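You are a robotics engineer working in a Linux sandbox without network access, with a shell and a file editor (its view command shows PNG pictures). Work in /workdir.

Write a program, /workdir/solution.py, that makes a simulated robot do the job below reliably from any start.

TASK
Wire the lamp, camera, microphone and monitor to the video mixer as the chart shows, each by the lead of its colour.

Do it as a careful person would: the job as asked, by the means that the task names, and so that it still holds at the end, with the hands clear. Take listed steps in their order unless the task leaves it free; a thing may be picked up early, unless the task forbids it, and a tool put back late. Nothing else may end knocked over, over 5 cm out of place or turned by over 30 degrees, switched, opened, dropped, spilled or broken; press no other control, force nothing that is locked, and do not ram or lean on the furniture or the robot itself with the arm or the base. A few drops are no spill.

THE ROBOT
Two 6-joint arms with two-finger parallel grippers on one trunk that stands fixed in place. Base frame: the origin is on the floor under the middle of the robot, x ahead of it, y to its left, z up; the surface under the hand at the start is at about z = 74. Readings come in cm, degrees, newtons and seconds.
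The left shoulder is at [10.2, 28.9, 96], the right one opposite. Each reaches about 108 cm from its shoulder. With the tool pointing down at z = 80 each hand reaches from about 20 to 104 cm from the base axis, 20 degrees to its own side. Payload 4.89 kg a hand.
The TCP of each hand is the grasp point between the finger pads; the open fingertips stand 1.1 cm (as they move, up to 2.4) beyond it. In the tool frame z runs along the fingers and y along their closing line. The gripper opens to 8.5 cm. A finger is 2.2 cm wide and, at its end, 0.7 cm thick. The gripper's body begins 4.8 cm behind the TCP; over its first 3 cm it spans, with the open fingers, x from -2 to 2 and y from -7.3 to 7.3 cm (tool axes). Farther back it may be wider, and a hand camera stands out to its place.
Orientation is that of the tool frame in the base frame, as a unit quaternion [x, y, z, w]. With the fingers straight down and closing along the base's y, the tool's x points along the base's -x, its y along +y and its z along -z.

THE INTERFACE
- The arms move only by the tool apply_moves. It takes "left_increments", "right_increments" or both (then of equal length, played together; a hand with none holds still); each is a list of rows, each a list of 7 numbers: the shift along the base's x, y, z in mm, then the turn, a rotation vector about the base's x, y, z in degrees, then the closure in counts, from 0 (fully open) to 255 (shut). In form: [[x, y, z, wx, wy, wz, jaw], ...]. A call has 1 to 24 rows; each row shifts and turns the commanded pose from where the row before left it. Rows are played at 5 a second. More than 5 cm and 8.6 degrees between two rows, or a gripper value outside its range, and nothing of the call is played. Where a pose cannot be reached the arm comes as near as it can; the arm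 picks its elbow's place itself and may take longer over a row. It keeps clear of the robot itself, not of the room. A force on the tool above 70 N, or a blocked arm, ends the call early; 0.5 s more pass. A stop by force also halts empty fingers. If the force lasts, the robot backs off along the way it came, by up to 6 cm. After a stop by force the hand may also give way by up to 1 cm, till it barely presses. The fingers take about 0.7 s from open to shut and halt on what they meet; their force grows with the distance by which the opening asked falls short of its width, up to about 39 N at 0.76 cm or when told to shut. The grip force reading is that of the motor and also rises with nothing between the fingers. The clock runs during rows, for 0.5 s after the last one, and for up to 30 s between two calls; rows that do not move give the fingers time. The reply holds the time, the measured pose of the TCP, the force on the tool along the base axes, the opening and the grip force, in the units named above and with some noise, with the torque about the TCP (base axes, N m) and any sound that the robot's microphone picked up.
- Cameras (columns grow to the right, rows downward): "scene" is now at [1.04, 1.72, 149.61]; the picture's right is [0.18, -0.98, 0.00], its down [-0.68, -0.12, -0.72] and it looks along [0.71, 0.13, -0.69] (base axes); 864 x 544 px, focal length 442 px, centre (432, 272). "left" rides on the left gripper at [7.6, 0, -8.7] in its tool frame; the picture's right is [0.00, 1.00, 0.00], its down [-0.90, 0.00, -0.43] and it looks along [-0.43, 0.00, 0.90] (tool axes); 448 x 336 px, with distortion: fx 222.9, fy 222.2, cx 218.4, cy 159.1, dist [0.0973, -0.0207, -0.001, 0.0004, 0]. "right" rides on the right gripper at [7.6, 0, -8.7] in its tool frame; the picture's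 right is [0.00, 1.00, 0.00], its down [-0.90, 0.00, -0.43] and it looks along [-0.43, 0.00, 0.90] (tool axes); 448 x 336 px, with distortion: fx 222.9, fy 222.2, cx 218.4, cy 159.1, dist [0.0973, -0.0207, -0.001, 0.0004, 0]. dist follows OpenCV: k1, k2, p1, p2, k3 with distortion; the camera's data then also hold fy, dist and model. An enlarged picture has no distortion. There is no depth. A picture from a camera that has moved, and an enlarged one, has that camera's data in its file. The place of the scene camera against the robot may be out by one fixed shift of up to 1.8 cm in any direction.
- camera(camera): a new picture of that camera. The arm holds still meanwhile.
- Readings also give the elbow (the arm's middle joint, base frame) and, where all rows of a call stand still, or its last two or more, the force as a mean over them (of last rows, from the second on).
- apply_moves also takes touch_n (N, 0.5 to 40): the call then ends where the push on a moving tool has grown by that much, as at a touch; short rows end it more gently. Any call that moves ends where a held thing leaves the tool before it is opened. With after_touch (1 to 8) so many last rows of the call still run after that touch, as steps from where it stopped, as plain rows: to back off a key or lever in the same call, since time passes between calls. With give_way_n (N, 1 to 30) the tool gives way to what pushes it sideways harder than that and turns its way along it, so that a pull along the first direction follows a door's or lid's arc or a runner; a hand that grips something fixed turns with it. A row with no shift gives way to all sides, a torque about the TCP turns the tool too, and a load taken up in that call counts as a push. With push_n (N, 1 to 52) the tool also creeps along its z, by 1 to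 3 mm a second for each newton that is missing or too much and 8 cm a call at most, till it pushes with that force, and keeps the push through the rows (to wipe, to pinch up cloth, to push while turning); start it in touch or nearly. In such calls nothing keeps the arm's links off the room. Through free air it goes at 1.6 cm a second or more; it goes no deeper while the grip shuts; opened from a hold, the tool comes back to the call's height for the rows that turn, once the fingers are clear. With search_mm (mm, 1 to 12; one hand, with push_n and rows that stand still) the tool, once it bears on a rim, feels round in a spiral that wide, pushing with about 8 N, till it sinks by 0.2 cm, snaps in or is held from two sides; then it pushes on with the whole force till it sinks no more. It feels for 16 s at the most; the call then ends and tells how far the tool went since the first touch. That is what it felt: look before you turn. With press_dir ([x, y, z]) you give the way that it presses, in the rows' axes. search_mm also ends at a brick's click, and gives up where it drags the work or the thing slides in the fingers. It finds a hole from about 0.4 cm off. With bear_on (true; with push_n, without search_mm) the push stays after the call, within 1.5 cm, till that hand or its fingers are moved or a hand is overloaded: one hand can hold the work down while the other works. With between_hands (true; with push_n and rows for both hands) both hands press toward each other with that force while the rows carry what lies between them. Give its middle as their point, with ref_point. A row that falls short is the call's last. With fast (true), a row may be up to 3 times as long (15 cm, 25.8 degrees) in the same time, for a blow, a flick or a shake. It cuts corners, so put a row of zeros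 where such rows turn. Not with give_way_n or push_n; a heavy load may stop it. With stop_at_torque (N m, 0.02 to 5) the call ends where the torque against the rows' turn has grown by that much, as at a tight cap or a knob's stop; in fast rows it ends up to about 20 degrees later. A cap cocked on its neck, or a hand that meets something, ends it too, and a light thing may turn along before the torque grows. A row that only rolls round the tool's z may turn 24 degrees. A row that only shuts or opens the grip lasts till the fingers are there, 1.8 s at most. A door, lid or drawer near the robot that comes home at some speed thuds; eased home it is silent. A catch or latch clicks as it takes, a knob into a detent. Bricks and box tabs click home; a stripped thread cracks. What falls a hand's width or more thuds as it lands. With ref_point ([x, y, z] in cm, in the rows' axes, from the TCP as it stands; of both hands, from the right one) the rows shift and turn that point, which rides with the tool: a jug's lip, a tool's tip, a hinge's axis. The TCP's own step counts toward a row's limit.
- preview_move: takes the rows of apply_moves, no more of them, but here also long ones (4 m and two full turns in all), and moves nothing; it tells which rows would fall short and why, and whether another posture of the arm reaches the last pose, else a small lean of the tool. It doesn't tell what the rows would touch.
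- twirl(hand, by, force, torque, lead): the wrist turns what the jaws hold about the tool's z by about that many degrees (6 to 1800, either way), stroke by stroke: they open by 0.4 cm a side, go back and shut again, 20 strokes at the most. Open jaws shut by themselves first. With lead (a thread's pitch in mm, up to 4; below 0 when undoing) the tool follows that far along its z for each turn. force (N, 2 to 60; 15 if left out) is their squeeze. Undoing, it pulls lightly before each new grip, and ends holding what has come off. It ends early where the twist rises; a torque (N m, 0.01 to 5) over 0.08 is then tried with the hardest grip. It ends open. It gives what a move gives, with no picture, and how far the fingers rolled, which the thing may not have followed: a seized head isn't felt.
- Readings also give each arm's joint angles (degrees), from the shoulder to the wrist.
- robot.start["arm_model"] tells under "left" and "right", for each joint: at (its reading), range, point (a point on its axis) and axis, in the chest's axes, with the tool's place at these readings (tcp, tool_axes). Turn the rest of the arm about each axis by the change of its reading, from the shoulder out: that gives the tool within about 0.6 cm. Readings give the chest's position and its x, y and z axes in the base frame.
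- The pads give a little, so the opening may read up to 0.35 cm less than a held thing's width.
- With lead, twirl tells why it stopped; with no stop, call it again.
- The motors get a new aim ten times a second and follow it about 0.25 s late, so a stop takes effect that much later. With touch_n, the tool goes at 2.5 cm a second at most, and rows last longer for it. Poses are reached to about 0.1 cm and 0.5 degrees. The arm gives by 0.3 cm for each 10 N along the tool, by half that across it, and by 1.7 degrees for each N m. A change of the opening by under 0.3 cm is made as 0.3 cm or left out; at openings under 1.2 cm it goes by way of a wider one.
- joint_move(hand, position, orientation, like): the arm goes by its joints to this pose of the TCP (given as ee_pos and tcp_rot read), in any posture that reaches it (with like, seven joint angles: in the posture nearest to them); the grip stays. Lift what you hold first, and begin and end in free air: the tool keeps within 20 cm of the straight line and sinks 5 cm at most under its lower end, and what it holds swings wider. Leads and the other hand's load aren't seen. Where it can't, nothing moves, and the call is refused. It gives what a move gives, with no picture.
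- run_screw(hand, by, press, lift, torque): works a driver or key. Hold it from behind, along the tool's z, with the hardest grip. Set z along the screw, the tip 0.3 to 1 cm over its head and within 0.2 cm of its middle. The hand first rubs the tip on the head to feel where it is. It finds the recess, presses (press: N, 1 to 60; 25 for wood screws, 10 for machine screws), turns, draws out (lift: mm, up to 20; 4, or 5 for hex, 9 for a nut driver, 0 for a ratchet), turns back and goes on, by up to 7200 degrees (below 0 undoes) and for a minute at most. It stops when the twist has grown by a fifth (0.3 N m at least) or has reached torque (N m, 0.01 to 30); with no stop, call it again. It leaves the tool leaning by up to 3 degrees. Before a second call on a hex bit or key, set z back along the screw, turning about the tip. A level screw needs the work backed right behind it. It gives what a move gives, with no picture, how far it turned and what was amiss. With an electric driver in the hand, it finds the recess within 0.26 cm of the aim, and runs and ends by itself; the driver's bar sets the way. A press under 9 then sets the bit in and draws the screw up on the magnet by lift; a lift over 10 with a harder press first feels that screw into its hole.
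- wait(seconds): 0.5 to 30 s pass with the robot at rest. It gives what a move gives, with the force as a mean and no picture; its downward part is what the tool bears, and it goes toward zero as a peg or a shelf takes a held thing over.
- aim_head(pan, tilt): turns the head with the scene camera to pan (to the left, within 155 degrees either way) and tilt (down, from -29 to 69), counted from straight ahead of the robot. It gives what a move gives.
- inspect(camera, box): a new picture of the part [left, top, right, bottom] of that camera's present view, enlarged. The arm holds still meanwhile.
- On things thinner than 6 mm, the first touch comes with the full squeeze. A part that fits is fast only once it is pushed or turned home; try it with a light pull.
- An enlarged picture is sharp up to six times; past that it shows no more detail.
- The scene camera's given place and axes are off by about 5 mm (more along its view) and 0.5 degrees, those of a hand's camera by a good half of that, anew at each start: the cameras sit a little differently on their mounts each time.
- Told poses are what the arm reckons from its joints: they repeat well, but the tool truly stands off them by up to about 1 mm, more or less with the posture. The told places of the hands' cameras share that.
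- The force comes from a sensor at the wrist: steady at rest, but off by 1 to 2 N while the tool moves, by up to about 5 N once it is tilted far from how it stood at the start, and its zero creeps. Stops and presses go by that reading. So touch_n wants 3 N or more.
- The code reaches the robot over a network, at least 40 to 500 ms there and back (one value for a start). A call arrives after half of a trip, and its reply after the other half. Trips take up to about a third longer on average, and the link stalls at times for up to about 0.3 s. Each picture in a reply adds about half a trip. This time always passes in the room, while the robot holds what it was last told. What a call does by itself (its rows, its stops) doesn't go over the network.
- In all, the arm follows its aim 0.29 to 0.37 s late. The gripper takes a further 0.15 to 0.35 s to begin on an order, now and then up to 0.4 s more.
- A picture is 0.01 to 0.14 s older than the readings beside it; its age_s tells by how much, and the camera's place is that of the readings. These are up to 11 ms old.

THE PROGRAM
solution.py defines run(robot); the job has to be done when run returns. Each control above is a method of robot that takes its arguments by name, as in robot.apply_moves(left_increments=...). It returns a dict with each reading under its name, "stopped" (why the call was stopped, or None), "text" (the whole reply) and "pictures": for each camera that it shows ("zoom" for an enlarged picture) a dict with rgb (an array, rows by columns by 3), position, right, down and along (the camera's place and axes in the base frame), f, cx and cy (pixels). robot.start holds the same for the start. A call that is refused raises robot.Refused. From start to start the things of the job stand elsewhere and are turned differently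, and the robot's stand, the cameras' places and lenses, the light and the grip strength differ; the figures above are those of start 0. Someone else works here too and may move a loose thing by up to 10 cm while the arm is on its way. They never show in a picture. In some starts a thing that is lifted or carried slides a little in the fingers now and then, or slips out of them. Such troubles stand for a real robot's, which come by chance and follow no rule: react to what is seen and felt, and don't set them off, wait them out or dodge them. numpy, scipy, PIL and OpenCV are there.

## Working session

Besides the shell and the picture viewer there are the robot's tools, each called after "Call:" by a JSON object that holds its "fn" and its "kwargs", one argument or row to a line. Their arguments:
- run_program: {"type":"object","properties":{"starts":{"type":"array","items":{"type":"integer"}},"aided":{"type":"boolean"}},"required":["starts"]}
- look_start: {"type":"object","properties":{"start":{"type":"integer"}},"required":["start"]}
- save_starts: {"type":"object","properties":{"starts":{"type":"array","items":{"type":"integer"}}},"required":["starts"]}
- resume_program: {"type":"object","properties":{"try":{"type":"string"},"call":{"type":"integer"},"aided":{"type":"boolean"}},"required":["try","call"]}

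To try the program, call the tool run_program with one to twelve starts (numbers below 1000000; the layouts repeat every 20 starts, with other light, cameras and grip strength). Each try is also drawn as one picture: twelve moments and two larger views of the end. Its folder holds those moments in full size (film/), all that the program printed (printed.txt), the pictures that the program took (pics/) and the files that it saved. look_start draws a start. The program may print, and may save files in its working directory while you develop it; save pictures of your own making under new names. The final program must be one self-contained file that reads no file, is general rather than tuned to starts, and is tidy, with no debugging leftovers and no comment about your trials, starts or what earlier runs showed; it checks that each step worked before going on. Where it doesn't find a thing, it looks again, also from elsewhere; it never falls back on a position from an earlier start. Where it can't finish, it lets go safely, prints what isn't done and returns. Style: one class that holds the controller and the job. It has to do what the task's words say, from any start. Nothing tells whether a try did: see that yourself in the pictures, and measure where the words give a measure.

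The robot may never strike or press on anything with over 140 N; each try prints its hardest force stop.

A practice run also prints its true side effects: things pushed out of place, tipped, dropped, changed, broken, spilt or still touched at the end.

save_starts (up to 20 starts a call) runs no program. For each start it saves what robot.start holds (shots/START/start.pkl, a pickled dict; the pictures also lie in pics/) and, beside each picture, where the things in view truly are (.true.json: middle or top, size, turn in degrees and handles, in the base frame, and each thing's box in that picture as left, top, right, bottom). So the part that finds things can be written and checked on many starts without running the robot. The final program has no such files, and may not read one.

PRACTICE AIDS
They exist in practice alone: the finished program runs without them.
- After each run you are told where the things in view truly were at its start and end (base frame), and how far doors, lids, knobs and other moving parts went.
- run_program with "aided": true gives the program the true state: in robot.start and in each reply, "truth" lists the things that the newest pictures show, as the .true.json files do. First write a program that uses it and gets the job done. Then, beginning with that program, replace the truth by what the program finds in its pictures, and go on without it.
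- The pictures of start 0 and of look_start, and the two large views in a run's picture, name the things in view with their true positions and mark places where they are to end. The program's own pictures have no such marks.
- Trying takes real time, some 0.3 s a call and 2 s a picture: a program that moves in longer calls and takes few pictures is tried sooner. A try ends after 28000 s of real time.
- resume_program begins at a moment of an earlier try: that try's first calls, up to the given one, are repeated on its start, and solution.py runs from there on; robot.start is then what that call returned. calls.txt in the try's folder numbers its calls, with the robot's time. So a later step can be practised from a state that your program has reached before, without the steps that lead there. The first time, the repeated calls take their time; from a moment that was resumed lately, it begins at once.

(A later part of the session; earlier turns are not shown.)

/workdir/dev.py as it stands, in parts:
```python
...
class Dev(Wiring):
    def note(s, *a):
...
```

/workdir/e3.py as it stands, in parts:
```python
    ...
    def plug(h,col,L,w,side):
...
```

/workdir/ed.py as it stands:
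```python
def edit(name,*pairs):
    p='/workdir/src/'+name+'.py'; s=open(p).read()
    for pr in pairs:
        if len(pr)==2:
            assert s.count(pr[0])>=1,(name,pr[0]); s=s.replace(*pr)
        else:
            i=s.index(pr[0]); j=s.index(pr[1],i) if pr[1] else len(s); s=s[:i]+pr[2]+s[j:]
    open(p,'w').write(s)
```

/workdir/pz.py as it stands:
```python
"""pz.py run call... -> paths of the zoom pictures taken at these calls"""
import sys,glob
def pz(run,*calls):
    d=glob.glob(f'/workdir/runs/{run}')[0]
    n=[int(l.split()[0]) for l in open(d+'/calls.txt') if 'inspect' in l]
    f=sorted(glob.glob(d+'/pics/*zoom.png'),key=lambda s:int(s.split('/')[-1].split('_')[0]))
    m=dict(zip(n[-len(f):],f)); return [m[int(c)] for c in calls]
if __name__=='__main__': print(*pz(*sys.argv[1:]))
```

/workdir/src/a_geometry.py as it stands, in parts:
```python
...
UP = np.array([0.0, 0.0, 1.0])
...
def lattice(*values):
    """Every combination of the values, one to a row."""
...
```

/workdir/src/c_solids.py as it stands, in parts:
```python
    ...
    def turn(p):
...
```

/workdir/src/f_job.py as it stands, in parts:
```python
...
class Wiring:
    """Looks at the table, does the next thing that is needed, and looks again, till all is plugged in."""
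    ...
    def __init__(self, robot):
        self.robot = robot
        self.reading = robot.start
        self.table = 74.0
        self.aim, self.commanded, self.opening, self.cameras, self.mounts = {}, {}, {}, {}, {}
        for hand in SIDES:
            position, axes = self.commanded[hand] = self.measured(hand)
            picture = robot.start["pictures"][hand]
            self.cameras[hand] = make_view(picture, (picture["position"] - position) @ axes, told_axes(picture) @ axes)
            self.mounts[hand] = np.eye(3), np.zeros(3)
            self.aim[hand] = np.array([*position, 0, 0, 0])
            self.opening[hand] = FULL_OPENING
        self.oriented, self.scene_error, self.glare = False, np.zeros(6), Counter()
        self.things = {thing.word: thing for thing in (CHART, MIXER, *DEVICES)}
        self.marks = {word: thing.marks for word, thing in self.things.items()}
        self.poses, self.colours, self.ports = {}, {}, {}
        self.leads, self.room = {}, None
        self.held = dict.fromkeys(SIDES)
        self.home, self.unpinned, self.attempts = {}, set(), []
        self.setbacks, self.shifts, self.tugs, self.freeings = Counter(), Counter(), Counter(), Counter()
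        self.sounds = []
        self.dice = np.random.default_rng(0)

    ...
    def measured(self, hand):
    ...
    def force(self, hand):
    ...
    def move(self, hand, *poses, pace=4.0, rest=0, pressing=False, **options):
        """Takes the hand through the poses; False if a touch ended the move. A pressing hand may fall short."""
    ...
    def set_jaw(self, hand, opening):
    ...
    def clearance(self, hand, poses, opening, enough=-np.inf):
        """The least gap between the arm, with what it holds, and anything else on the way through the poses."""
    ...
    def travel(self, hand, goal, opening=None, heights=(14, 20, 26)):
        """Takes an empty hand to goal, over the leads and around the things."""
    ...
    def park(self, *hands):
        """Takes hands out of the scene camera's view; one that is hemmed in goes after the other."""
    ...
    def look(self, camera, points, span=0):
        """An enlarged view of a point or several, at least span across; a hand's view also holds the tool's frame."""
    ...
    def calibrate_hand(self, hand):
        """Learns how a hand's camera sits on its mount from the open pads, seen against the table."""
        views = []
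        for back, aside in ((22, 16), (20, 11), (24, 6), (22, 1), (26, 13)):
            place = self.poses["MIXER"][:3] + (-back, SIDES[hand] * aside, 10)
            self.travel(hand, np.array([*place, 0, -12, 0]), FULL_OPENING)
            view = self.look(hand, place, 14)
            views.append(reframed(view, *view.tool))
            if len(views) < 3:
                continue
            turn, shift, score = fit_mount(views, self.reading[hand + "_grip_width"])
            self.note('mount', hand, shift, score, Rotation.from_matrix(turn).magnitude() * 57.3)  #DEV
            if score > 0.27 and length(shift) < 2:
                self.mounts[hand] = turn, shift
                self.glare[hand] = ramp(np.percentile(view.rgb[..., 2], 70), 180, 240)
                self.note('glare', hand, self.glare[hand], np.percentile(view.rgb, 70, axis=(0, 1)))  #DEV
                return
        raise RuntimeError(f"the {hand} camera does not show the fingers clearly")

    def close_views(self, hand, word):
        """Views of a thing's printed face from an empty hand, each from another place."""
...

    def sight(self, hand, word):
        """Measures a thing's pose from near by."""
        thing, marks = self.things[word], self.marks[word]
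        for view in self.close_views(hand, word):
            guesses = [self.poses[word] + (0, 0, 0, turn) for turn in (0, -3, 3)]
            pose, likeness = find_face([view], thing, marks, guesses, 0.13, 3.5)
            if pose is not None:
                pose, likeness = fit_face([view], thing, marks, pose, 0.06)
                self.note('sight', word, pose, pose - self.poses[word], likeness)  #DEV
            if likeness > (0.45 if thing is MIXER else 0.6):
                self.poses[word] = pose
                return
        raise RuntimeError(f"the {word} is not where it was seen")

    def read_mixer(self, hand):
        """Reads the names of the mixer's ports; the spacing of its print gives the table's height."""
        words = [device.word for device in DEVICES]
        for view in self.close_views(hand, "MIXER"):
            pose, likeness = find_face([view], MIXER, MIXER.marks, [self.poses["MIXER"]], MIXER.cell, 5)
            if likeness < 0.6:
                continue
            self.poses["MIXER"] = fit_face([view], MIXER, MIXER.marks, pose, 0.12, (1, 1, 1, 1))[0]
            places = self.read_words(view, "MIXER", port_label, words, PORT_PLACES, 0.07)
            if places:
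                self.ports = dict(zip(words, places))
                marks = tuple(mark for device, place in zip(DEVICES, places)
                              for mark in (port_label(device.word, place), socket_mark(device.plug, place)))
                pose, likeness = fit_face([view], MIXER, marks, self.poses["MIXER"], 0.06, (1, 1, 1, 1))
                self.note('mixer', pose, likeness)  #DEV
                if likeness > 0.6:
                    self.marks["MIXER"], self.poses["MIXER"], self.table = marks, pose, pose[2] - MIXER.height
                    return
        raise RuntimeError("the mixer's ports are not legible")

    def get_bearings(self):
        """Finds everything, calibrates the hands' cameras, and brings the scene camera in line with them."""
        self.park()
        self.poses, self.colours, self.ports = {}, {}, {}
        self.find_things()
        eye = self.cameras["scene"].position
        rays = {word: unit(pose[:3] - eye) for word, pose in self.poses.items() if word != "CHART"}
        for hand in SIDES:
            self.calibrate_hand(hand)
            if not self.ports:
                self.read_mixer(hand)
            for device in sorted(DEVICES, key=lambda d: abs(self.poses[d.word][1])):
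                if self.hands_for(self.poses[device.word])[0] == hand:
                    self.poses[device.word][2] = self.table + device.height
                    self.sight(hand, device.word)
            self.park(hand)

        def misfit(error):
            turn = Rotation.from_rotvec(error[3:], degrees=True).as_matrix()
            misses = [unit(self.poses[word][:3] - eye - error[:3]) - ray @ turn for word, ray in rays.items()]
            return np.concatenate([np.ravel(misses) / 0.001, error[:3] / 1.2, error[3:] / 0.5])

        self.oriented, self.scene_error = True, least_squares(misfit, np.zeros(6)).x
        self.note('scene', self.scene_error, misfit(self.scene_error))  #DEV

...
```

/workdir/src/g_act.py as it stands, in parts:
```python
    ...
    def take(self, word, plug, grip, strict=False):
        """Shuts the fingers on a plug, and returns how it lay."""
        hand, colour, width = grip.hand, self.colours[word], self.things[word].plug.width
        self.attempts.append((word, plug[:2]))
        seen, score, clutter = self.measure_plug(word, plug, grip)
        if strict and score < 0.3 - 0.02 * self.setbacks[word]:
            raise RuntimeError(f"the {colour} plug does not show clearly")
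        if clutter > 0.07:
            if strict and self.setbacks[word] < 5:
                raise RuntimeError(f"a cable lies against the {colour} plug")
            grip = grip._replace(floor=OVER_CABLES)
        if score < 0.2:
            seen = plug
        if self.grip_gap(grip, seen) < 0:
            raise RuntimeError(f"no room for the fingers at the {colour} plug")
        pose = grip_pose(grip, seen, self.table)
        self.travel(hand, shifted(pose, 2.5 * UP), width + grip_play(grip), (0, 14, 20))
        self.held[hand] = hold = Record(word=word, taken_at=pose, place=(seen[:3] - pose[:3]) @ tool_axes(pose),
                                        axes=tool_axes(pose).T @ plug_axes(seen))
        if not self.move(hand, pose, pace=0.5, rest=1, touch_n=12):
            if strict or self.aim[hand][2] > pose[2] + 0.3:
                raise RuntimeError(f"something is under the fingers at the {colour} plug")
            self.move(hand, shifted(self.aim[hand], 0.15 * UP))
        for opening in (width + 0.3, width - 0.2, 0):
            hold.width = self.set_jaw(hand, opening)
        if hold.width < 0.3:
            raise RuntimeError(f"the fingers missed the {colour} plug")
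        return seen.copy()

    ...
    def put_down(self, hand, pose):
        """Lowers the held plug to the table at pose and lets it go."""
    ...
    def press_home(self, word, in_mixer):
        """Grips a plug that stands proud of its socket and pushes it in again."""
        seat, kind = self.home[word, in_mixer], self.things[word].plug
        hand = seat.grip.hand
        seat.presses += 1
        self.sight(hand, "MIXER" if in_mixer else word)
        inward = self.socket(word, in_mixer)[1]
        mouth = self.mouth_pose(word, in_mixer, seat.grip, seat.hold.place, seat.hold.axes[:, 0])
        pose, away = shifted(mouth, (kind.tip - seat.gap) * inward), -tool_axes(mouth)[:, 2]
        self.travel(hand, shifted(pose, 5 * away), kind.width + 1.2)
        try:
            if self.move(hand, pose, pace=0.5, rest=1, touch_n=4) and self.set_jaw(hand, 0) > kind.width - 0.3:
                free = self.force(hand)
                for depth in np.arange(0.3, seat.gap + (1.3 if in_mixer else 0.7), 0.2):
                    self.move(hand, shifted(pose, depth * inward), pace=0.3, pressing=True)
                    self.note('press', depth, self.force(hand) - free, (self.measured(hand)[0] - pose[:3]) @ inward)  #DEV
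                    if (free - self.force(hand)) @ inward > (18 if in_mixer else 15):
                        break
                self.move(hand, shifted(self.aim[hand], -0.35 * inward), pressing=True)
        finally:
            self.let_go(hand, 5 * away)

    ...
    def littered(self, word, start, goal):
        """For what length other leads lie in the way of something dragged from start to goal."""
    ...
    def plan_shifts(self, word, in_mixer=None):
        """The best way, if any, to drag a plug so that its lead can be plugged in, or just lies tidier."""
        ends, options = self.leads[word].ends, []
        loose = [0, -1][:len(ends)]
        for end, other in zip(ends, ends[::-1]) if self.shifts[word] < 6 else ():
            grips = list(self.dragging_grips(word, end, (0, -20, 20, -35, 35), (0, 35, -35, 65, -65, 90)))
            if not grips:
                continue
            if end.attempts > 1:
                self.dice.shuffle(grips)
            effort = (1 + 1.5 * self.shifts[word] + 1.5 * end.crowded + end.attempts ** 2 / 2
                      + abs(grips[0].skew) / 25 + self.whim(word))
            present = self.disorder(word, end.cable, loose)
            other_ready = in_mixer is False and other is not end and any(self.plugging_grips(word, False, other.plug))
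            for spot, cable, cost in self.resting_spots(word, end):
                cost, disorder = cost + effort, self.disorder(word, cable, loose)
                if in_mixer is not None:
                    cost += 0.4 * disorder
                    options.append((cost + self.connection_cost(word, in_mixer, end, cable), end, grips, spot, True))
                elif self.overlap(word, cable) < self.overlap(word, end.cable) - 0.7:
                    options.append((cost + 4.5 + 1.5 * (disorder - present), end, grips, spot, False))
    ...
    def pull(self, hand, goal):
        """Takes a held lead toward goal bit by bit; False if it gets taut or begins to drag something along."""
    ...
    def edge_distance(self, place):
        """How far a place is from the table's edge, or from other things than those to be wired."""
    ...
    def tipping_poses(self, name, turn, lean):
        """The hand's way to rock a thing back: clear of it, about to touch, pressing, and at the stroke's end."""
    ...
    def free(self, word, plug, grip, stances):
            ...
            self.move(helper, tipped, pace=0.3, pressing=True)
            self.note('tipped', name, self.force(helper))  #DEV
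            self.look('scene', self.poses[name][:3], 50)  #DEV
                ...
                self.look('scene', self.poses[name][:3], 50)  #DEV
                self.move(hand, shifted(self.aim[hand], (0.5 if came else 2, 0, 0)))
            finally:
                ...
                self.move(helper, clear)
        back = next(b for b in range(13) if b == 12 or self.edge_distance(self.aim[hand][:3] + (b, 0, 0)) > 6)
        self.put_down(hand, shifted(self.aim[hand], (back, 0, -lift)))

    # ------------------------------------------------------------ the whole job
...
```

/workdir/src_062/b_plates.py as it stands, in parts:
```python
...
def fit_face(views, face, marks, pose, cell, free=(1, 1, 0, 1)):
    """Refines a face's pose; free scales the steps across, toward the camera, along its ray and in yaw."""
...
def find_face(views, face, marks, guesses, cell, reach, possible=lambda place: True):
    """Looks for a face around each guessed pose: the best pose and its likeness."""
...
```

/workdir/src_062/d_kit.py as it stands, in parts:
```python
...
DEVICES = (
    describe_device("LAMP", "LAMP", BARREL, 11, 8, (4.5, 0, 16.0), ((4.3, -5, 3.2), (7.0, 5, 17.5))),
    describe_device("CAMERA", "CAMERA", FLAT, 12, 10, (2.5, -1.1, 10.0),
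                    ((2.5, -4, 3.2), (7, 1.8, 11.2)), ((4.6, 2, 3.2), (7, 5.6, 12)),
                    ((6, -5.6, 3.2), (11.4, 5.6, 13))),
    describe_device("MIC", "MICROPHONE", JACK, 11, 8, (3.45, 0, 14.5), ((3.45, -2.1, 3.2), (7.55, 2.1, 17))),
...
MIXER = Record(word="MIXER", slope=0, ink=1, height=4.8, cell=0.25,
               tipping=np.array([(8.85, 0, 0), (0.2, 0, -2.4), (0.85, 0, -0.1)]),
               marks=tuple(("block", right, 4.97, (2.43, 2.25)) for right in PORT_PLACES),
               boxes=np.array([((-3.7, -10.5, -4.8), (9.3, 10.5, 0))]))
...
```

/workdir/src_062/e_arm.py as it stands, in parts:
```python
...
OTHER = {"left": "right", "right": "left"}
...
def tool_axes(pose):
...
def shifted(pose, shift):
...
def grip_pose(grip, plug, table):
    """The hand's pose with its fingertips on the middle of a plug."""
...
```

```bash
cd /workdir && python - <<'EOF'
from ed import edit
edit('f_job',
('''        views = []
        for back, aside in ((22, 16)''','''        views, self.mounts[hand] = [], (np.eye(3), np.zeros(3))
        for back, aside in ((22, 16)'''),
('''            self.mounts[hand] = np.eye(3), np.zeros(3)
            self.aim''','''            self.aim'''),
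('''    def sight(self''','''    def read_mixer''','''    def sight(self, hand, word):
        """Measures a thing's pose from near by; the mixer's print is wide enough to give its height as well."""
        thing, marks = self.things[word], self.marks[word]
        for view in self.close_views(hand, word):
            guesses = self.poses[word] + lattice((0, -2, 2), [0], [0], (0, -3, 3))
            pose, likeness = find_face([view], thing, marks, guesses, 0.13, 3.5)
            if pose is not None:
                pose, likeness = fit_face([view], thing, marks, pose, 0.06, (1, 1, thing is MIXER, 1))
                self.note('sight', word, pose, pose - self.poses[word], likeness)  #DEV
            if likeness > (0.45 if thing is MIXER else 0.6):
                self.poses[word] = pose
                return
        raise RuntimeError(f"the {word} is not where it was seen")

    def check_table(self, hand):
        """Corrects the table's height if the mixer stood on a cable when that was measured."""
        self.sight(hand, "MIXER")
        drop = self.table + MIXER.height - self.poses["MIXER"][2]
        self.note('drop', drop)  #DEV
        if drop > 0.13:
            self.table -= drop
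            for pose in (self.scene_error, *(self.poses[device.word] for device in DEVICES)):
                pose[2] -= drop

'''),
('''            if not self.ports:
                self.read_mixer(hand)
''','''            if not self.ports:
                from_afar = self.poses["MIXER"]
                self.read_mixer(hand)
                for word in self.poses.keys() - {"MIXER"}:
                    self.poses[word] = shifted(self.poses[word], (self.poses["MIXER"] - from_afar)[:3])
'''),
('''                    self.poses[device.word][2] = self.table + device.height
''',''))
edit('g_act',
('''        if not self.move(hand, pose, pace=0.5, rest=1, touch_n=12):
            if strict''','''        free = self.force(hand)
        if not self.move(hand, pose, pace=0.5, rest=1, touch_n=12):
            if strict'''),
('''            hold.width = self.set_jaw(hand, opening)
''','''            if (self.force(hand) - free)[2] > 9:
                raise RuntimeError(f"the fingers ride up on the {colour} plug")
            hold.width = self.set_jaw(hand, opening)
'''),
('''                self.dice.shuffle(grips)
''','''                self.dice.shuffle(grips)
            if end.attempts < 4:
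                grips.sort(key=lambda grip: abs(grip.skew))
'''),
('''(0.5 if came else 2, 0, 0)''','''(0.5 if came else 0.9, 0, 0)'''),
('''        back = next(b for b in range(13) if b == 12 or self.edge_distance(self.aim[hand][:3] + (b, 0, 0)) > 6)
        self.put_down(hand, shifted(self.aim[hand], (back, 0, -lift)))
''','''        back = next((b for b in range(1, 12) if self.edge_distance(self.aim[hand][:3] + (b, 0, 0)) > 6), 12)
        self.put_down(hand, shifted(self.aim[hand], (back, 0, -lift)))
        if "MIXER" in self.leads[word].pinned_by:
            self.park(hand)
            self.check_table(helper)
'''))
EOF
ls runs/062_start475/state_00*; python build.py state=runs/062_start475/state_0099.pkl stop=215
```

```text
runs/062_start475/state_0042.pkl
runs/062_start475/state_0099.pkl
```

Call:
{"fn": "resume_program", "kwargs": {
  "try": "062_start475",
  "call": 99
}}

```text
start 475: the program ran to its end; ended at 442 s after 170 calls; force stops 1, the hardest at 70 N; side effects: none; picture: runs/063_start475/film.png
truly, at the start (base frame, cm): red lead middle [79.8, 37.7, 74.3]; red plug middle [73.1, 48.2, 74.6], turned -113.0 degrees; red plug middle [67.6, 35.3, 74.6], turned -113.0 degrees; blue lead middle [78.4, 5.6, 74.3]; blue plug middle [72.5, 16.5, 74.6], turned -117.0 degrees; blue plug middle [66.2, 4.0, 74.6], turned -117.0 degrees; yellow lead middle [85.0, -0.4, 74.3]; yellow plug middle [75.7, -8.8, 74.7], turned -81.0 degrees; yellow plug middle [73.7, 5.0, 74.6], turned -82.0 degrees; green lead middle [77.9, -10.9, 74.3]; green plug middle [73.2, -22.3, 74.6], turned -57.0 degrees; green plug middle [65.5, -10.6, 74.6], turned -57.0 degrees; field monitor middle [89.2, -21.0, 83.0], turned -98.0 degrees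; video lamp middle [88.8, 41.9, 84.3], turned -89.0 degrees; video camera middle [89.1, 28.6, 82.1], turned -90.0 degrees; desk microphone middle [92.2, -6.2, 84.0], turned -92.0 degrees
truly, at the end (base frame, cm): red lead middle [76.8, 38.5, 74.4]; red plug middle [73.6, 50.7, 74.6], turned -128.0 degrees; red plug middle [62.1, 35.2, 74.7], turned -92.0 degrees; blue lead middle [73.5, 3.1, 74.4]; blue plug middle [72.0, 16.5, 74.6], turned -143.0 degrees; blue plug middle [60.6, 3.7, 74.6], turned -128.0 degrees; yellow lead middle [79.4, -0.9, 74.4]; yellow plug middle [75.5, -9.1, 74.6], turned -88.0 degrees; yellow plug middle [64.0, 5.1, 74.6], turned -86.0 degrees; green lead middle [77.9, -10.9, 74.3]; green plug middle [73.2, -22.3, 74.6], turned -57.0 degrees; green plug middle [65.5, -10.6, 74.6], turned -57.0 degrees
Setback with the LAMP lead: stopped in row 2 (right hand): the force on the tool passed its limit at 70 N (the readings are from after the stop); the commanded pose is now the measured one
Not plugged in: LAMP lead at the device, LAMP lead at the mixer, CAMERA lead at the device, CAMERA lead at the mixer, MIC lead at the device, MIC lead at the mixer, MONITOR lead at the device, MONITOR lead at the mixer
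```

```bash
cd /workdir && d=$(ls -d runs/063*); cat $d/log.txt | grep -v -e weak -e "options" -e " lead " | cut -c1-200; python mont.py my/a.png 3 640 $d/sv_*.jpg
```

```text
104 t165 STEP free MIC [73.8 5.11 74.81 187.94 0] <right True -35 0.20 0 0> ((MIXER, 0, 20), (MIC, -20, 20))
106 t176 sight MIXER [86.24 10.12 78.77 1.97] [0.16 -0.02 -0.24 0.35] 0.80
108 t179 sight MIC [86.41 -5.99 77.21 -1.89] [-0.06 -0.13 0 -0.14] 0.88
113 t191 pick MIC <right True -35 0.20 0 0> [-0.09 -0.03 0 0.17 0] propped [0.22 0.05 -0.24 0.33 -0.11] 0.00 0.45
122 t209 pressing MIXER [-16.8 4.2 40.5]
123 t210 tipped MIXER [-15.4 2.2 39.7]
138 t227 strains [0 0.7 0.8 0.8 0.1 0.6 0.6 0.9 2.3 2.4 4.1 3.4 4.7 6.3]
138 t227 pulled False [5.8 -2.1 0.3] [63.74 5.04 78.81 2.25 35 0]
145 t238 pressing MIC [-6.3 2.3 3.5]
146 t239 tipped MIC [-5.1 2.5 1.3]
151 t245 strains [0 2.2 4.7 5.6]
151 t245 pulled False [5 -2.4 0.3] [62.6 5.06 78.81 1.88 35 0]
162 t258 fingers 0
165 t265 sight MIXER [85.8 10.52 78.71 -1.5] [-0.44 0.39 -0.06 -3.47] 0.81
165 t265 drop 0.30
169 t270 track MIC 0.67 [0.13 -0.8 0 0]
169 t270 STEP free MIC [65.19 5.16 74.51 182 0] <left True -20 0.20 0 0> ((MIC, 0, 20))
171 t282 sight MIC [87 -6.75 76.91 2.71] [0.46 0.04 0 4.6] 0.77
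176 t294 pick MIC <left True -20 0.20 0 0> [0.14 -0.07 0 -0.36 0] propped [0.06 0 -0.07 0.04 -0.05] 0.00 0.48
185 t311 pressing MIC [-5.7 -1.4 4]
186 t313 tipped MIC [-4.5 -0.5 2.6]
191 t318 strains [0 1.6 4.3 4.9]
191 t318 pulled False [4.1 -1 -0.3] [62.49 5.08 78.54 1.44 20 0]
202 t331 fingers 0
207 t341 search MIXER [85 10.99 78.71 -3.69] 0.87
207 t341 track MIXER 0.32 [-0.81 0.47 0 -2.19]
207 t341 STEP free LAMP [67.39 35.19 74.51 157.15 0] <right True -35 0.20 35 0> ((LAMP, 0, 20))
209 t353 sight LAMP [83.43 41.8 76.91 1.12] [0.47 -0.01 0 0.28] 0.85
215 t365 pick LAMP <right True -35 0.20 35 0> [0.36 0.22 0 -0.13 0] propped [-0.01 0.03 -0.02 -0.23 0.1] 0.18 0.46
224 t382 pressing LAMP [-5.7 -0.4 3.3]
225 t384 tipped LAMP [-4.6 -0.5 -0.6]
251 t412 strain 1.44
251 t412 pulled True [0.1 -1 0.9] [50.26 34.4 77.1 35 35 0]
258 t421 TROUBLE stopped in row 2 (right hand): the force on the tool passed its limit at 70 N (the readings are from after the stop); the commanded pose is now the measured one
266 t431 fingers 0
```

View /workdir/my/a.png

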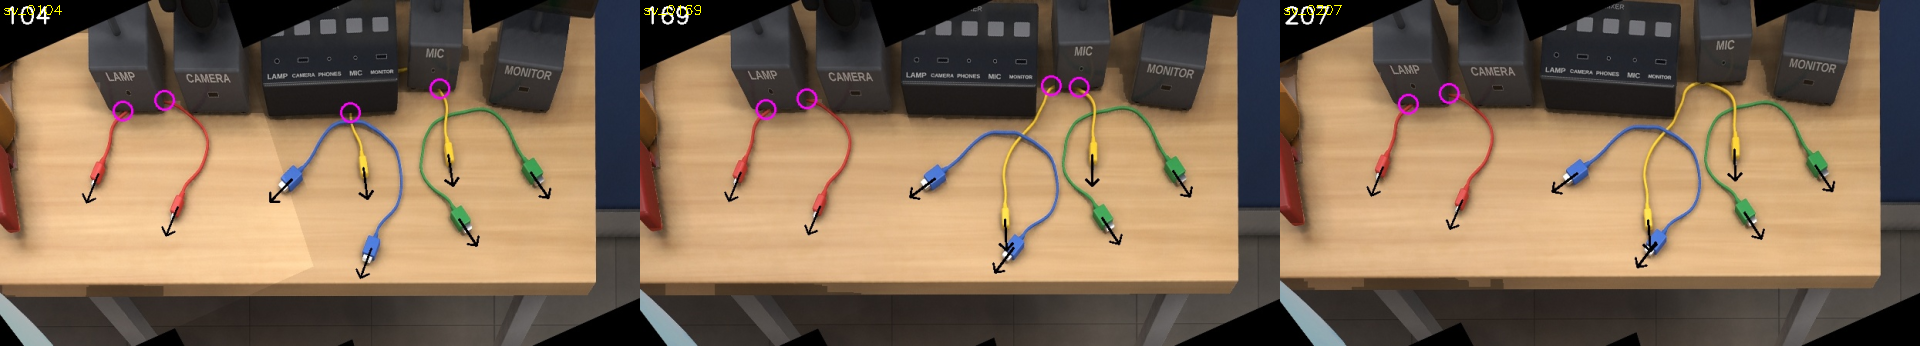

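```bash
cd /workdir && d=$(ls -d runs/063*); awk '($1>=215 && $1<=221) || ($1>=248 && $1<=264)' $d/moves.txt | cut -c1-200; python mont.py my/a.png 2 900 $(python pz.py '063*' $(grep inspect $d/calls.txt | awk '{print $1}' | awk '$1>=124 && $1<=192' | tr '\n' ' ')) 2>&1 | tail -1;  grep inspect $d/calls.txt | awk '{print $1}' | tr '\n' ' '
```

```text
216 r [66.4 35.1 79.6 12 35 0] dev [0.05 0 0.04] [0.2 0.2 0.2] F [0 -1 1]
217 r [66.4 35.1 77.1 12 35 0] dev [0.01 -0.02 0.01] [0.2 0.2 0.2] F [-0 -1 1]
218 r [66.4 35.1 77.1 12 35 0] dev [-0.05 -0.01 0.15] [-0 -0.6 -0.4] F [-0 -2 4]
219 r [66.4 35.1 77.1 12 35 0] dev [0.02 0.05 0.05] [-0.3 -0 0] F [-1 -2 6]
220 r [66.4 35.1 77.1 12 35 0] dev [0.03 0.01 0.04] [0.4 -0.1 0] F [-1 -0 6]
221 r [66.4 35.1 77.5 12 35 0] dev [-0.11 -0.03 -0.3] [-0.3 0.3 0] F [-0 -1 1]
248 r [52.3 34.5 77.1 32.1 35 0] dev [-0.02 -0 -0.06] [-0.1 -0.2 0.2] F [0 -1 1]
249 r [51.6 34.5 77.1 33.1 35 0] dev [0.03 0.06 0.03] [0.2 0.5 -0.2] F [0 -1 0]
250 r [50.9 34.4 77.1 34 35 0] dev [-0.02 -0.02 0.04] [0 -0.2 0.1] F [0 -1 1]
251 r [50.3 34.4 77.1 35 35 0] dev [0 0.02 -0.05] [0 -0.2 -0.4] F [0 -1 1]
253 r [50.8 34.4 77.1 35 35 0] dev [0 -0.02 0.07] [-0.2 0.3 0.2] F [-0 -1 0]
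254 l [85.6 41.8 94.5 1.1 20 0] dev [-0.03 -0.02 0.12] [-0.4 0.1 0.2] F [-0 -0 0]
255 l [83.2 41.8 94.5 1.1 20 0] dev [0.01 0.03 -0.04] [0.3 -0.3 -0.4] F [-0 -0 1]
256 r [60.8 34.4 77.7 35 35 0] dev [0.06 -0.05 -0.06] [-0 -0.3 0.2] F [-1 -1 0]
257 r [60.8 34.4 76.8 35 35 0] dev [-0.08 0.03 0.36] [0.5 0 -0.2] F [-1 -2 6]
258 r [60.8 34.4 76.8 35 35 0] dev [0 -0.02 -0.13] [-0.3 0.2 0.1] F [-0 -1 2] stops so far: 1, the hardest at 70 N stopped in row 2 (right hand): the force on the tool passed its limit at 70 N (the re
259 r [66.4 35.1 80.1 12 35 0] dev [-0.03 -0.03 -0.01] [0.1 -0.1 0.2] F [-0 -1 1] stops so far: 1, the hardest at 70 N
260 r [66.4 35.1 78.1 12 35 0] dev [0.02 0.01 0.05] [-0.1 0.3 -0.4] F [-0 -1 1] stops so far: 1, the hardest at 70 N
261 r [66.4 35.1 77.1 12 35 0] dev [0.03 0 0.02] [0.2 -0.1 0.3] F [0 -1 1] stops so far: 1, the hardest at 70 N
262 r [66.4 35.1 77.1 12 35 0] dev [0.02 0.01 -0] [-0.3 -0.4 -0.2] F [0 -1 1] stops so far: 1, the hardest at 70 N
263 r [66.4 35.1 78.6 12 35 0] dev [-0.06 -0.01 -0.04] [0.1 0.4 0.3] F [0 -1 1] stops so far: 1, the hardest at 70 N
264 r [66.4 35.1 78.6 12 35 0] dev [0.06 0.03 0.06] [0.1 -0.1 -0.2] F [-0 -1 1] stops so far: 1, the hardest at 70 N
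9 10 11 12 14 16 18 20 22 24 27 29 31 33 35 37 39 41 43 44 45 47 50 52 63 89 99 102 103 104 106 108 111 113 124 139 147 152 162 165 167 168 169 171 174 176 187 192 202 205 206 207 209 213 215 226 252 266 
```

```bash
cd /workdir && python - <<'EOF'
from ed import edit
edit('f_job',
('''        self.opening[hand] = opening
        self.move(hand, rest=2)
''','''        """Moves only the fingers: making up for a hand that rests on something would press it on ever harder."""
        self.opening[hand], self.commanded[hand] = opening, (self.aim[hand][:3], tool_axes(self.aim[hand]))
        self.move(hand, rest=2)
'''),
('''self.poses["MIXER"][2]
        self.note('drop', drop)  #DEV
        if drop > 0.13:''','''self.poses["MIXER"][2] - 0.08
        self.note('drop', drop)  #DEV
        if drop > 0.07:'''))
edit('g_act',
('''        self.move(hand, shifted(pose, UP), pace=1.5)
''','''        pose = shifted(pose, UP * max(0, self.held[hand].taken_at[2] - pose[2]))
        self.move(hand, shifted(pose, UP), pace=1.5)
'''))
EOF
cat > x_tip.py <<'EOF'

def work(self):
    hand='left'
    def truth(tag):
        r = self.robot.camera(camera='scene')
        print(tag, self.force(hand), self.measured(hand)[0], [(t['name'], t['centre'], t.get('tilt'), t.get('foot_top_z')) for t in r.get('truth', []) if 'mixer' in t['name'] or 'chart' in t['name']])
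    self.sight(hand, 'MIXER')
    clear, near, pressing, tipped = self.tipping_poses('MIXER', 0, 20)
    self.travel(hand, clear, 0, (14, 20, 26, 34))
    truth('clear')
    self.move(hand, near, pace=1.0)
    self.move(hand, pressing, pace=0.3, pressing=True)
    truth('pressing')
    self.travel('right', np.array([72, -9, 78.5, 40, 55, 0]))
    for s in (0.0, 0.45, 0.85, 1.25, 1.65):
        self.move(hand, shifted(pressing, (s, 0, -0.12 * s)), pace=0.3, pressing=True)
        truth(s)
        self.look('right', np.array([83, 1, 75]), 14)
    self.move(hand, pressing, near, pace=0.3)
    truth('end')
Wiring.work = work
EOF
python build.py state=runs/062_start475/state_0099.pkl extra=x_tip.py
```

```text
(no output)
```

Call:
{"fn": "resume_program", "kwargs": {
  "try": "062_start475",
  "call": 99,
  "aided": true
}}

```text
start 475: the program ran to its end; ended at 191 s after 27 calls; force stops 0; side effects: none; picture: runs/064_start475/film.png
truly, at the start (base frame, cm): red lead middle [79.8, 37.7, 74.3]; red plug middle [73.1, 48.2, 74.6], turned -113.0 degrees; red plug middle [67.6, 35.3, 74.6], turned -113.0 degrees; blue lead middle [78.4, 5.6, 74.3]; blue plug middle [72.5, 16.5, 74.6], turned -117.0 degrees; blue plug middle [66.2, 4.0, 74.6], turned -117.0 degrees; yellow lead middle [85.0, -0.4, 74.3]; yellow plug middle [75.7, -8.8, 74.7], turned -81.0 degrees; yellow plug middle [73.7, 5.0, 74.6], turned -82.0 degrees; green lead middle [77.9, -10.9, 74.3]; green plug middle [73.2, -22.3, 74.6], turned -57.0 degrees; green plug middle [65.5, -10.6, 74.6], turned -57.0 degrees; field monitor middle [89.2, -21.0, 83.0], turned -98.0 degrees; video lamp middle [88.8, 41.9, 84.3], turned -89.0 degrees; video camera middle [89.1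, 28.6, 82.1], turned -90.0 degrees; desk microphone middle [92.2, -6.2, 84.0], turned -92.0 degrees
truly, at the end (base frame, cm): red lead middle [79.8, 37.7, 74.3]; red plug middle [73.1, 48.2, 74.6], turned -113.0 degrees; red plug middle [67.6, 35.3, 74.6], turned -113.0 degrees; blue lead middle [74.9, 4.7, 74.4]; blue plug middle [72.1, 16.7, 74.6], turned -135.0 degrees; blue plug middle [60.7, 3.8, 74.6], turned -110.0 degrees; yellow lead middle [85.0, -0.4, 74.3]; yellow plug middle [75.7, -8.8, 74.7], turned -81.0 degrees; yellow plug middle [73.7, 5.0, 74.6], turned -82.0 degrees; green lead middle [77.9, -10.9, 74.3]; green plug middle [73.2, -22.3, 74.6], turned -57.0 degrees; green plug middle [65.5, -10.6, 74.6], turned -57.0 degrees
clear [-0.7 -0.3  0.9] [94.72 10.41 84.22] [('video mixer', [89.1, 10.3, 76.5], 0, [74.0, 78.9]), ('wiring chart', [111.3, 9.7, 87.3], 0, [74.0, 100.5])]
pressing [-12.5   3.2  40.7] [94.98 10.38 81.42] [('video mixer', [89.1, 10.3, 76.5], 1, [74.0, 79.0]), ('wiring chart', [111.3, 9.7, 87.3], 0, [74.0, 100.5])]
0.0 [-12.6   3.2  41. ] [94.98 10.37 81.42] [('video mixer', [89.1, 10.3, 76.5], 1, [74.0, 79.0]), ('wiring chart', [111.3, 9.7, 87.3], 0, [74.0, 100.5])]
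0.45 [-19.8   3.5  40.7] [95.26 10.32 81.4 ] [('video mixer', [89.2, 10.3, 76.5], 1, [74.0, 79.0]), ('wiring chart', [111.3, 9.7, 87.3], 0, [74.0, 100.5])]
0.85 [-14.2   2.8  41. ] [95.82 10.34 81.35] [('video mixer', [89.5, 10.3, 77.2], 8, [73.9, 80.5]), ('wiring chart', [111.3, 9.7, 87.3], 0, [74.0, 100.5])]
1.25 [-9.3  2.4 37.4] [96.33 10.37 81.23] [('video mixer', [89.9, 10.3, 77.7], 14, [73.8, 81.7]), ('wiring chart', [111.3, 9.7, 87.3], 0, [74.0, 100.5])]
1.65 [-5.4  0.9 35.7] [96.86 10.37 81.05] [('video mixer', [90.3, 10.3, 78.2], 20, [73.7, 82.8]), ('wiring chart', [111.3, 9.7, 87.3], 0, [74.0, 100.5])]
end [-0.7 -0.6  0.4] [94.88 10.39 81.82] [('video mixer', [89.2, 10.3, 76.5], 0, [74.0, 78.9]), ('wiring chart', [111.3, 9.7, 87.3], 0, [74.0, 100.5])]
Not plugged in: LAMP lead at the device, LAMP lead at the mixer, CAMERA lead at the device, CAMERA lead at the mixer, MIC lead at the device, MIC lead at the mixer, MONITOR lead at the device, MONITOR lead at the mixer
```

```bash
cd /workdir && python mont.py my/a.png 3 600 runs/064*/pics/*zoom.png
```

```text
(no output)
```

View /workdir/my/a.png

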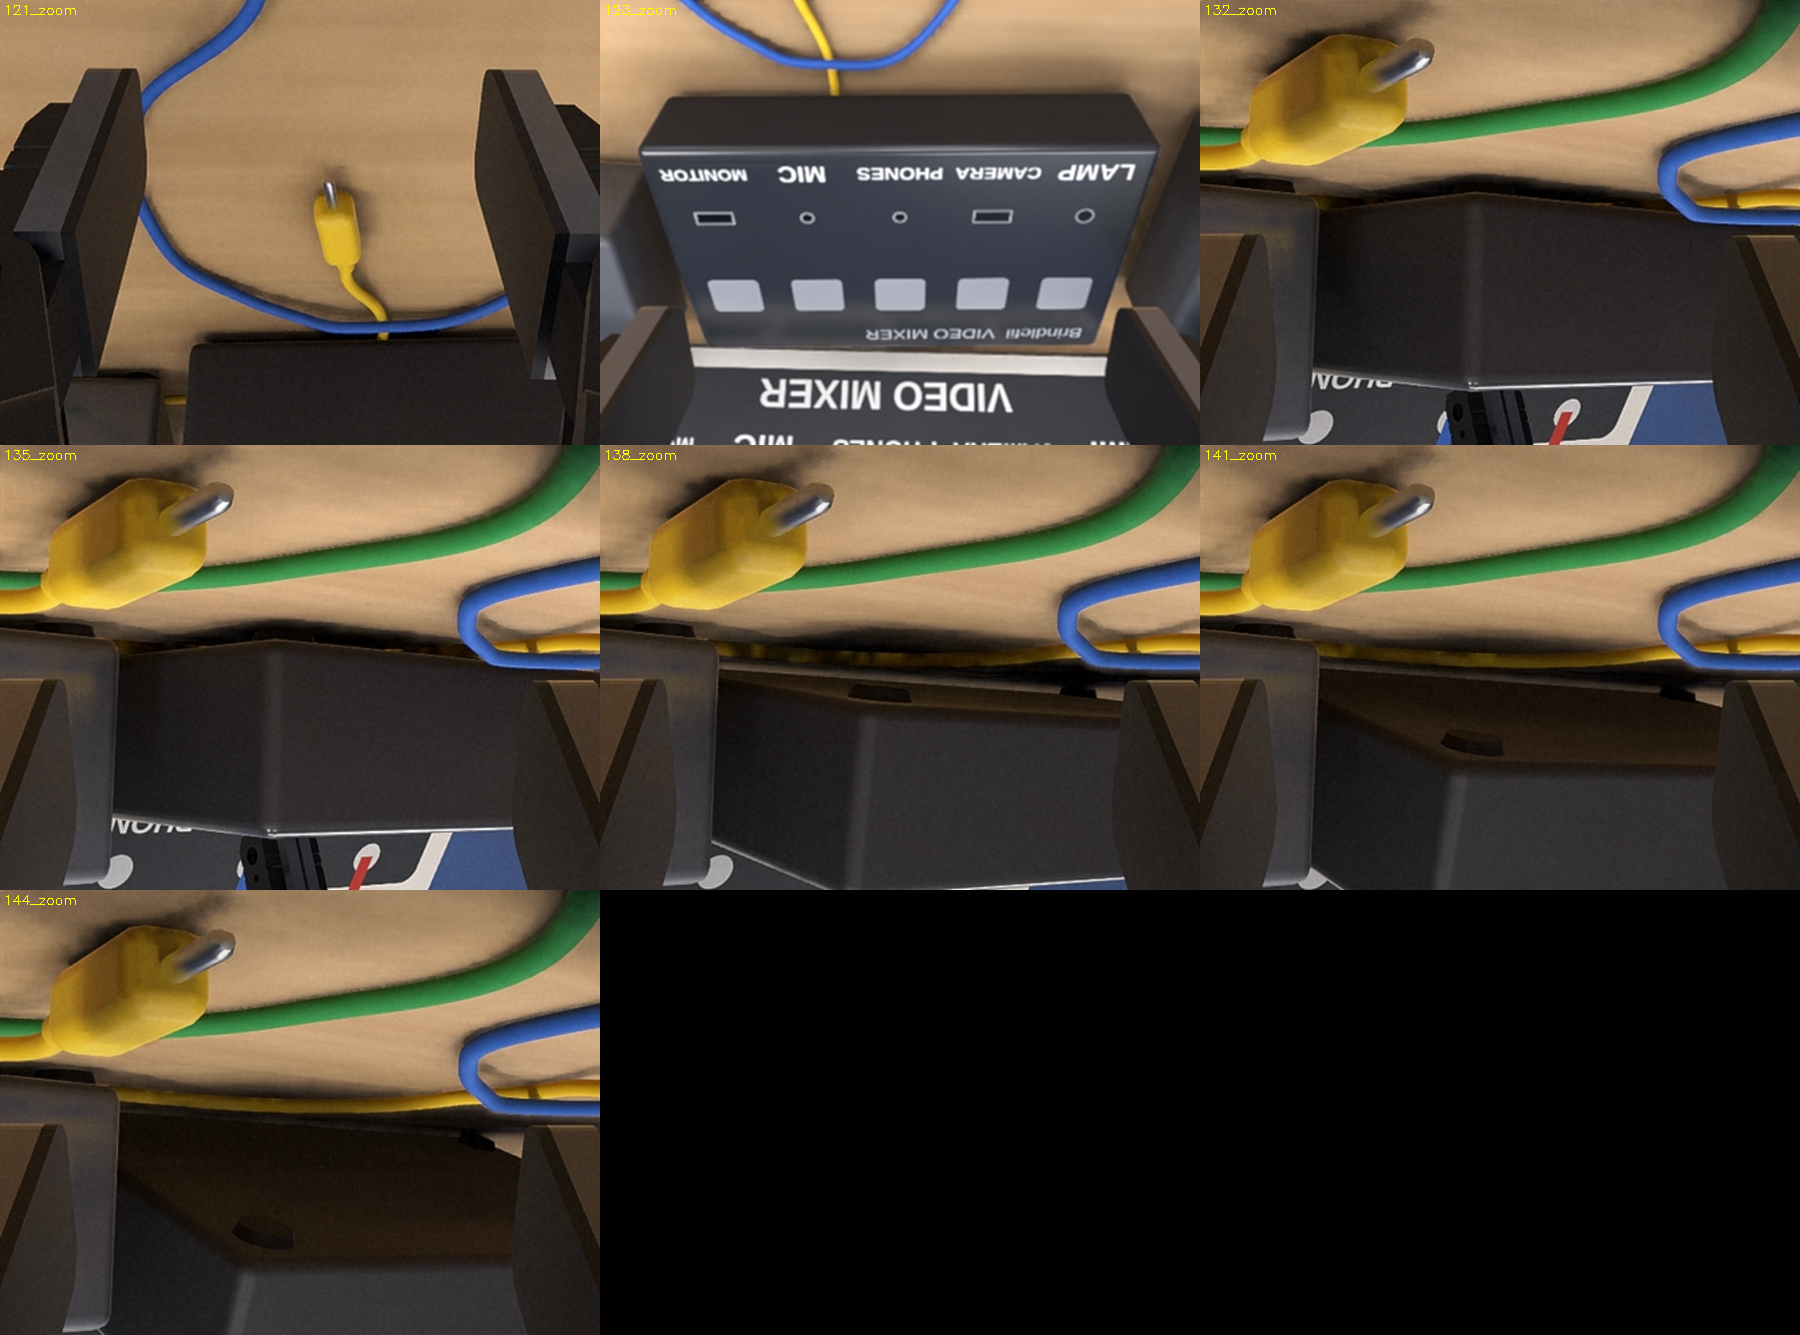

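```bash
cd /workdir && python - <<'EOF'
from ed import edit
edit('d_kit',('(0.85, 0, -0.1)','(1.2, 0, -0.15)'))
EOF
python build.py state=runs/062_start475/state_0099.pkl stop=215
```

```text
(no output)
```

Call:
{"fn": "resume_program", "kwargs": {
  "try": "062_start475",
  "call": 99
}}

```text
start 475: the program ran to its end; ended at 410 s after 144 calls; force stops 0; side effects: none; picture: runs/065_start475/film.png
truly, at the start (base frame, cm): red lead middle [79.8, 37.7, 74.3]; red plug middle [73.1, 48.2, 74.6], turned -113.0 degrees; red plug middle [67.6, 35.3, 74.6], turned -113.0 degrees; blue lead middle [78.4, 5.6, 74.3]; blue plug middle [72.5, 16.5, 74.6], turned -117.0 degrees; blue plug middle [66.2, 4.0, 74.6], turned -117.0 degrees; yellow lead middle [85.0, -0.4, 74.3]; yellow plug middle [75.7, -8.8, 74.7], turned -81.0 degrees; yellow plug middle [73.7, 5.0, 74.6], turned -82.0 degrees; green lead middle [77.9, -10.9, 74.3]; green plug middle [73.2, -22.3, 74.6], turned -57.0 degrees; green plug middle [65.5, -10.6, 74.6], turned -57.0 degrees; field monitor middle [89.2, -21.0, 83.0], turned -98.0 degrees; video lamp middle [88.8, 41.9, 84.3], turned -89.0 degrees; video camera middle [89.1, 28.6, 82.1], turned -90.0 degrees; desk microphone middle [92.2, -6.2, 84.0], turned -92.0 degrees
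truly, at the end (base frame, cm): red lead middle [79.8, 37.7, 74.3]; red plug middle [73.1, 48.2, 74.6], turned -113.0 degrees; red plug middle [67.6, 35.3, 74.6], turned -113.0 degrees; blue lead middle [73.8, 3.3, 74.4]; blue plug middle [72.0, 16.5, 74.6], turned -142.0 degrees; blue plug middle [60.7, 3.7, 74.6], turned -126.0 degrees; yellow lead middle [79.1, -0.2, 74.4]; yellow plug middle [75.4, -9.0, 74.6], turned -83.0 degrees; yellow plug middle [63.8, 5.3, 74.6], turned -78.0 degrees; green lead middle [77.9, -10.9, 74.3]; green plug middle [73.2, -22.3, 74.6], turned -57.0 degrees; green plug middle [65.5, -10.6, 74.6], turned -57.0 degrees
Not plugged in: LAMP lead at the device, LAMP lead at the mixer, CAMERA lead at the device, CAMERA lead at the mixer, MIC lead at the device, MIC lead at the mixer, MONITOR lead at the device, MONITOR lead at the mixer
```

```bash
cd /workdir && d=$(ls -d runs/065*); cat $d/log.txt | grep -v -e weak -e "options" -e " lead " | cut -c1-200; python mont.py my/a.png 3 640 $d/sv_*.jpg
```

```text
104 t165 STEP free MIC [73.8 5.11 74.81 188.06 0] <right True -35 0.20 0 0> ((MIXER, 0, 20), (MIC, -20, 20))
106 t180 sight MIXER [86.22 10.1 78.8 1.97] [0.13 -0.05 -0.21 0.35] 0.80
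108 t182 sight MIC [86.38 -6 77.21 -1.9] [-0.09 -0.14 0 -0.15] 0.88
113 t194 pick MIC <right True -35 0.20 0 0> [-0.07 -0.04 0 0.04 0] propped [0.19 0.04 -0.23 0.32 0.02] 0.00 0.45
122 t213 pressing MIXER [-12.3 2.8 39.3]
123 t214 tipped MIXER [-10.2 0.8 37.2]
138 t231 strains [0 0.5 0.4 0.1 0.4 0.5 0.5 0.8 1.7 1.8 2.4 3.6 5.6 4.9]
138 t231 pulled False [4.3 -3 1] [63.74 5.04 78.81 2.25 35 0]
145 t242 pressing MIC [-6 1.2 1.7]
146 t244 tipped MIC [-5.2 2 1.6]
151 t250 strains [0 3.3 4.2 4.1]
151 t250 pulled False [3.8 -1.8 0.7] [62.6 5.05 78.81 1.88 35 0]
162 t263 fingers 0
165 t270 sight MIXER [85.75 10.52 78.7 -1.44] [-0.47 0.42 -0.1 -3.41] 0.81
165 t270 drop 0.23
169 t275 track MIC 0.66 [0.14 -0.67 0 0]
169 t275 STEP free MIC [65.68 5.24 74.58 189.07 0] <left True -20 0.20 0 0> ((MIC, 0, 20))
171 t285 sight MIC [86.9 -6.72 76.98 2.84] [0.39 -0.05 0 4.74] 0.78
176 t296 pick MIC <left True -20 0.20 0 0> [0.08 -0.06 0 -0.33 0] propped [0.06 0.01 -0.06 0.14 -0.05] 0.00 0.46
185 t313 pressing MIC [-5.4 -0.5 2.8]
186 t315 tipped MIC [-3.8 -0.4 0.5]
191 t319 strains [0 0.9 3.9 5.2]
191 t319 pulled False [4 -1.5 -0.5] [62.85 5.08 78.61 7.6 20 0]
202 t332 fingers 0
207 t342 track MIXER 0.65 [-0.38 0.4 0 0]
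207 t342 STEP free MIC [65.29 5.32 74.58 190.96 0] <left True -20 0.55 0 0> ((MIC, 0, 20))
209 t352 sight MIC [87.03 -6.67 76.98 4.85] [0.13 0.05 0 2.01] 0.75
214 t363 pick MIC <left True -20 0.55 0 0> [0.11 -0.06 0 -0.26 0] propped [0.07 0.02 -0.13 0.14 -0.17] 0.00 0.50
223 t380 pressing MIC [-5.5 -1.7 3.5]
224 t382 tipped MIC [-3.8 -1.6 1.4]
230 t388 strains [0 0.1 2.4 4.1 3.9]
230 t388 pulled False [3.1 -0.8 0.2] [61.9 5.14 78.96 8.92 20 0]
241 t400 fingers 0
```

View /workdir/my/a.png

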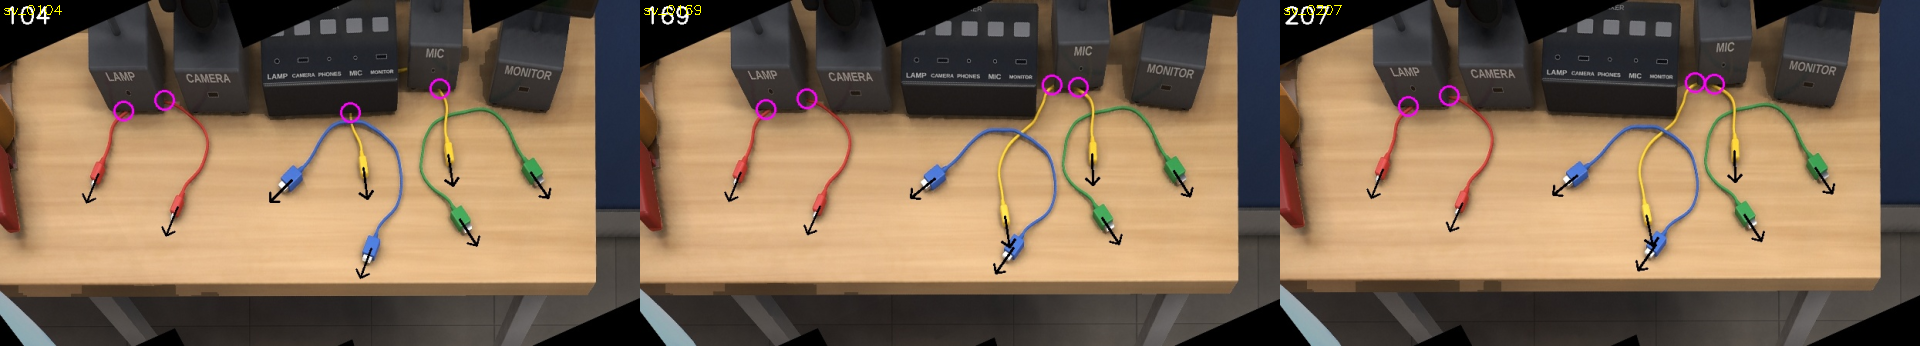

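```bash
cd /workdir && python - <<'EOF'
from ed import edit
edit('g_act',
('''    def free(self, word''','''        back = next(''','''    def freeing_spots(self, plug, names):
        """Where a plug is drawn to while each thing is rocked; aside, if one would come down on the cable again."""
        fronts = np.array([self.poses[name][0] + self.things[name].boxes[0, 0, 0] for name in names])
        asides = np.clip(2 * (fronts[-1] - fronts), 0, 7) * np.sign(self.poses[names[-1]][1] - plug[1])
        return [np.array([*(plug[:3] + (4 * len(names) - 20 - 8 * count, aside, 0)), 180, 0])
                for count, aside in enumerate(asides)]

    def free(self, word, plug, grip, stances):
        """Draws a lead out from under the things on it, rocking each back in turn."""
        hand, helper, names = grip.hand, OTHER[grip.hand], [name for name, *_ in stances]
        self.freeings[word] += 1
        for name in names:
            self.sight(helper, name)
        self.park(helper)
        self.take(word, plug, grip)
        spots = self.freeing_spots(plug, names)
        litter = sum(self.littered(word, shifted(plug, (-2, 0, 0)), shifted(spot, (-4, 0, 0))) for spot in spots)
        lift = self.DRAG_LIFT if litter else 0.4
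        self.move(hand, shifted(self.aim[hand], lift * UP), pace=1.0)
        for stance, spot in zip(stances, spots):
            clear, near, pressing, tipped = self.tipping_poses(*stance)
            self.travel(helper, clear, 0, (14, 20, 26, 34))
            self.move(helper, near, pace=1.0)
            goal = shifted(grip_pose(grip, spot, self.table), lift * UP)
            if self.clearance(hand, [self.aim[hand], goal], 2) < 0:
                goal[1] += plug[1] - spot[1]
            try:
                self.move(helper, pressing, pace=0.3, pressing=True)
                self.note('pressing', stance[0], self.force(helper))  #DEV
                self.move(helper, tipped, pace=0.3, pressing=True)
                self.note('tipped', stance[0], self.force(helper))  #DEV
                came = self.pull(hand, goal)
                self.note('pulled', came, self.force(hand), self.aim[hand])  #DEV
                self.move(hand, shifted(self.aim[hand], (0.5 if came else 0.9, 0, 0)))
            finally:
                self.move(helper, pressing, near, pace=0.3)
                self.move(helper, clear)
'''),
('''if "MIXER" in self.leads[word].pinned_by:''','''if "MIXER" in names:'''))
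EOF
python build.py state=runs/062_start475/state_0099.pkl stop=215
```

```text
(no output)
```

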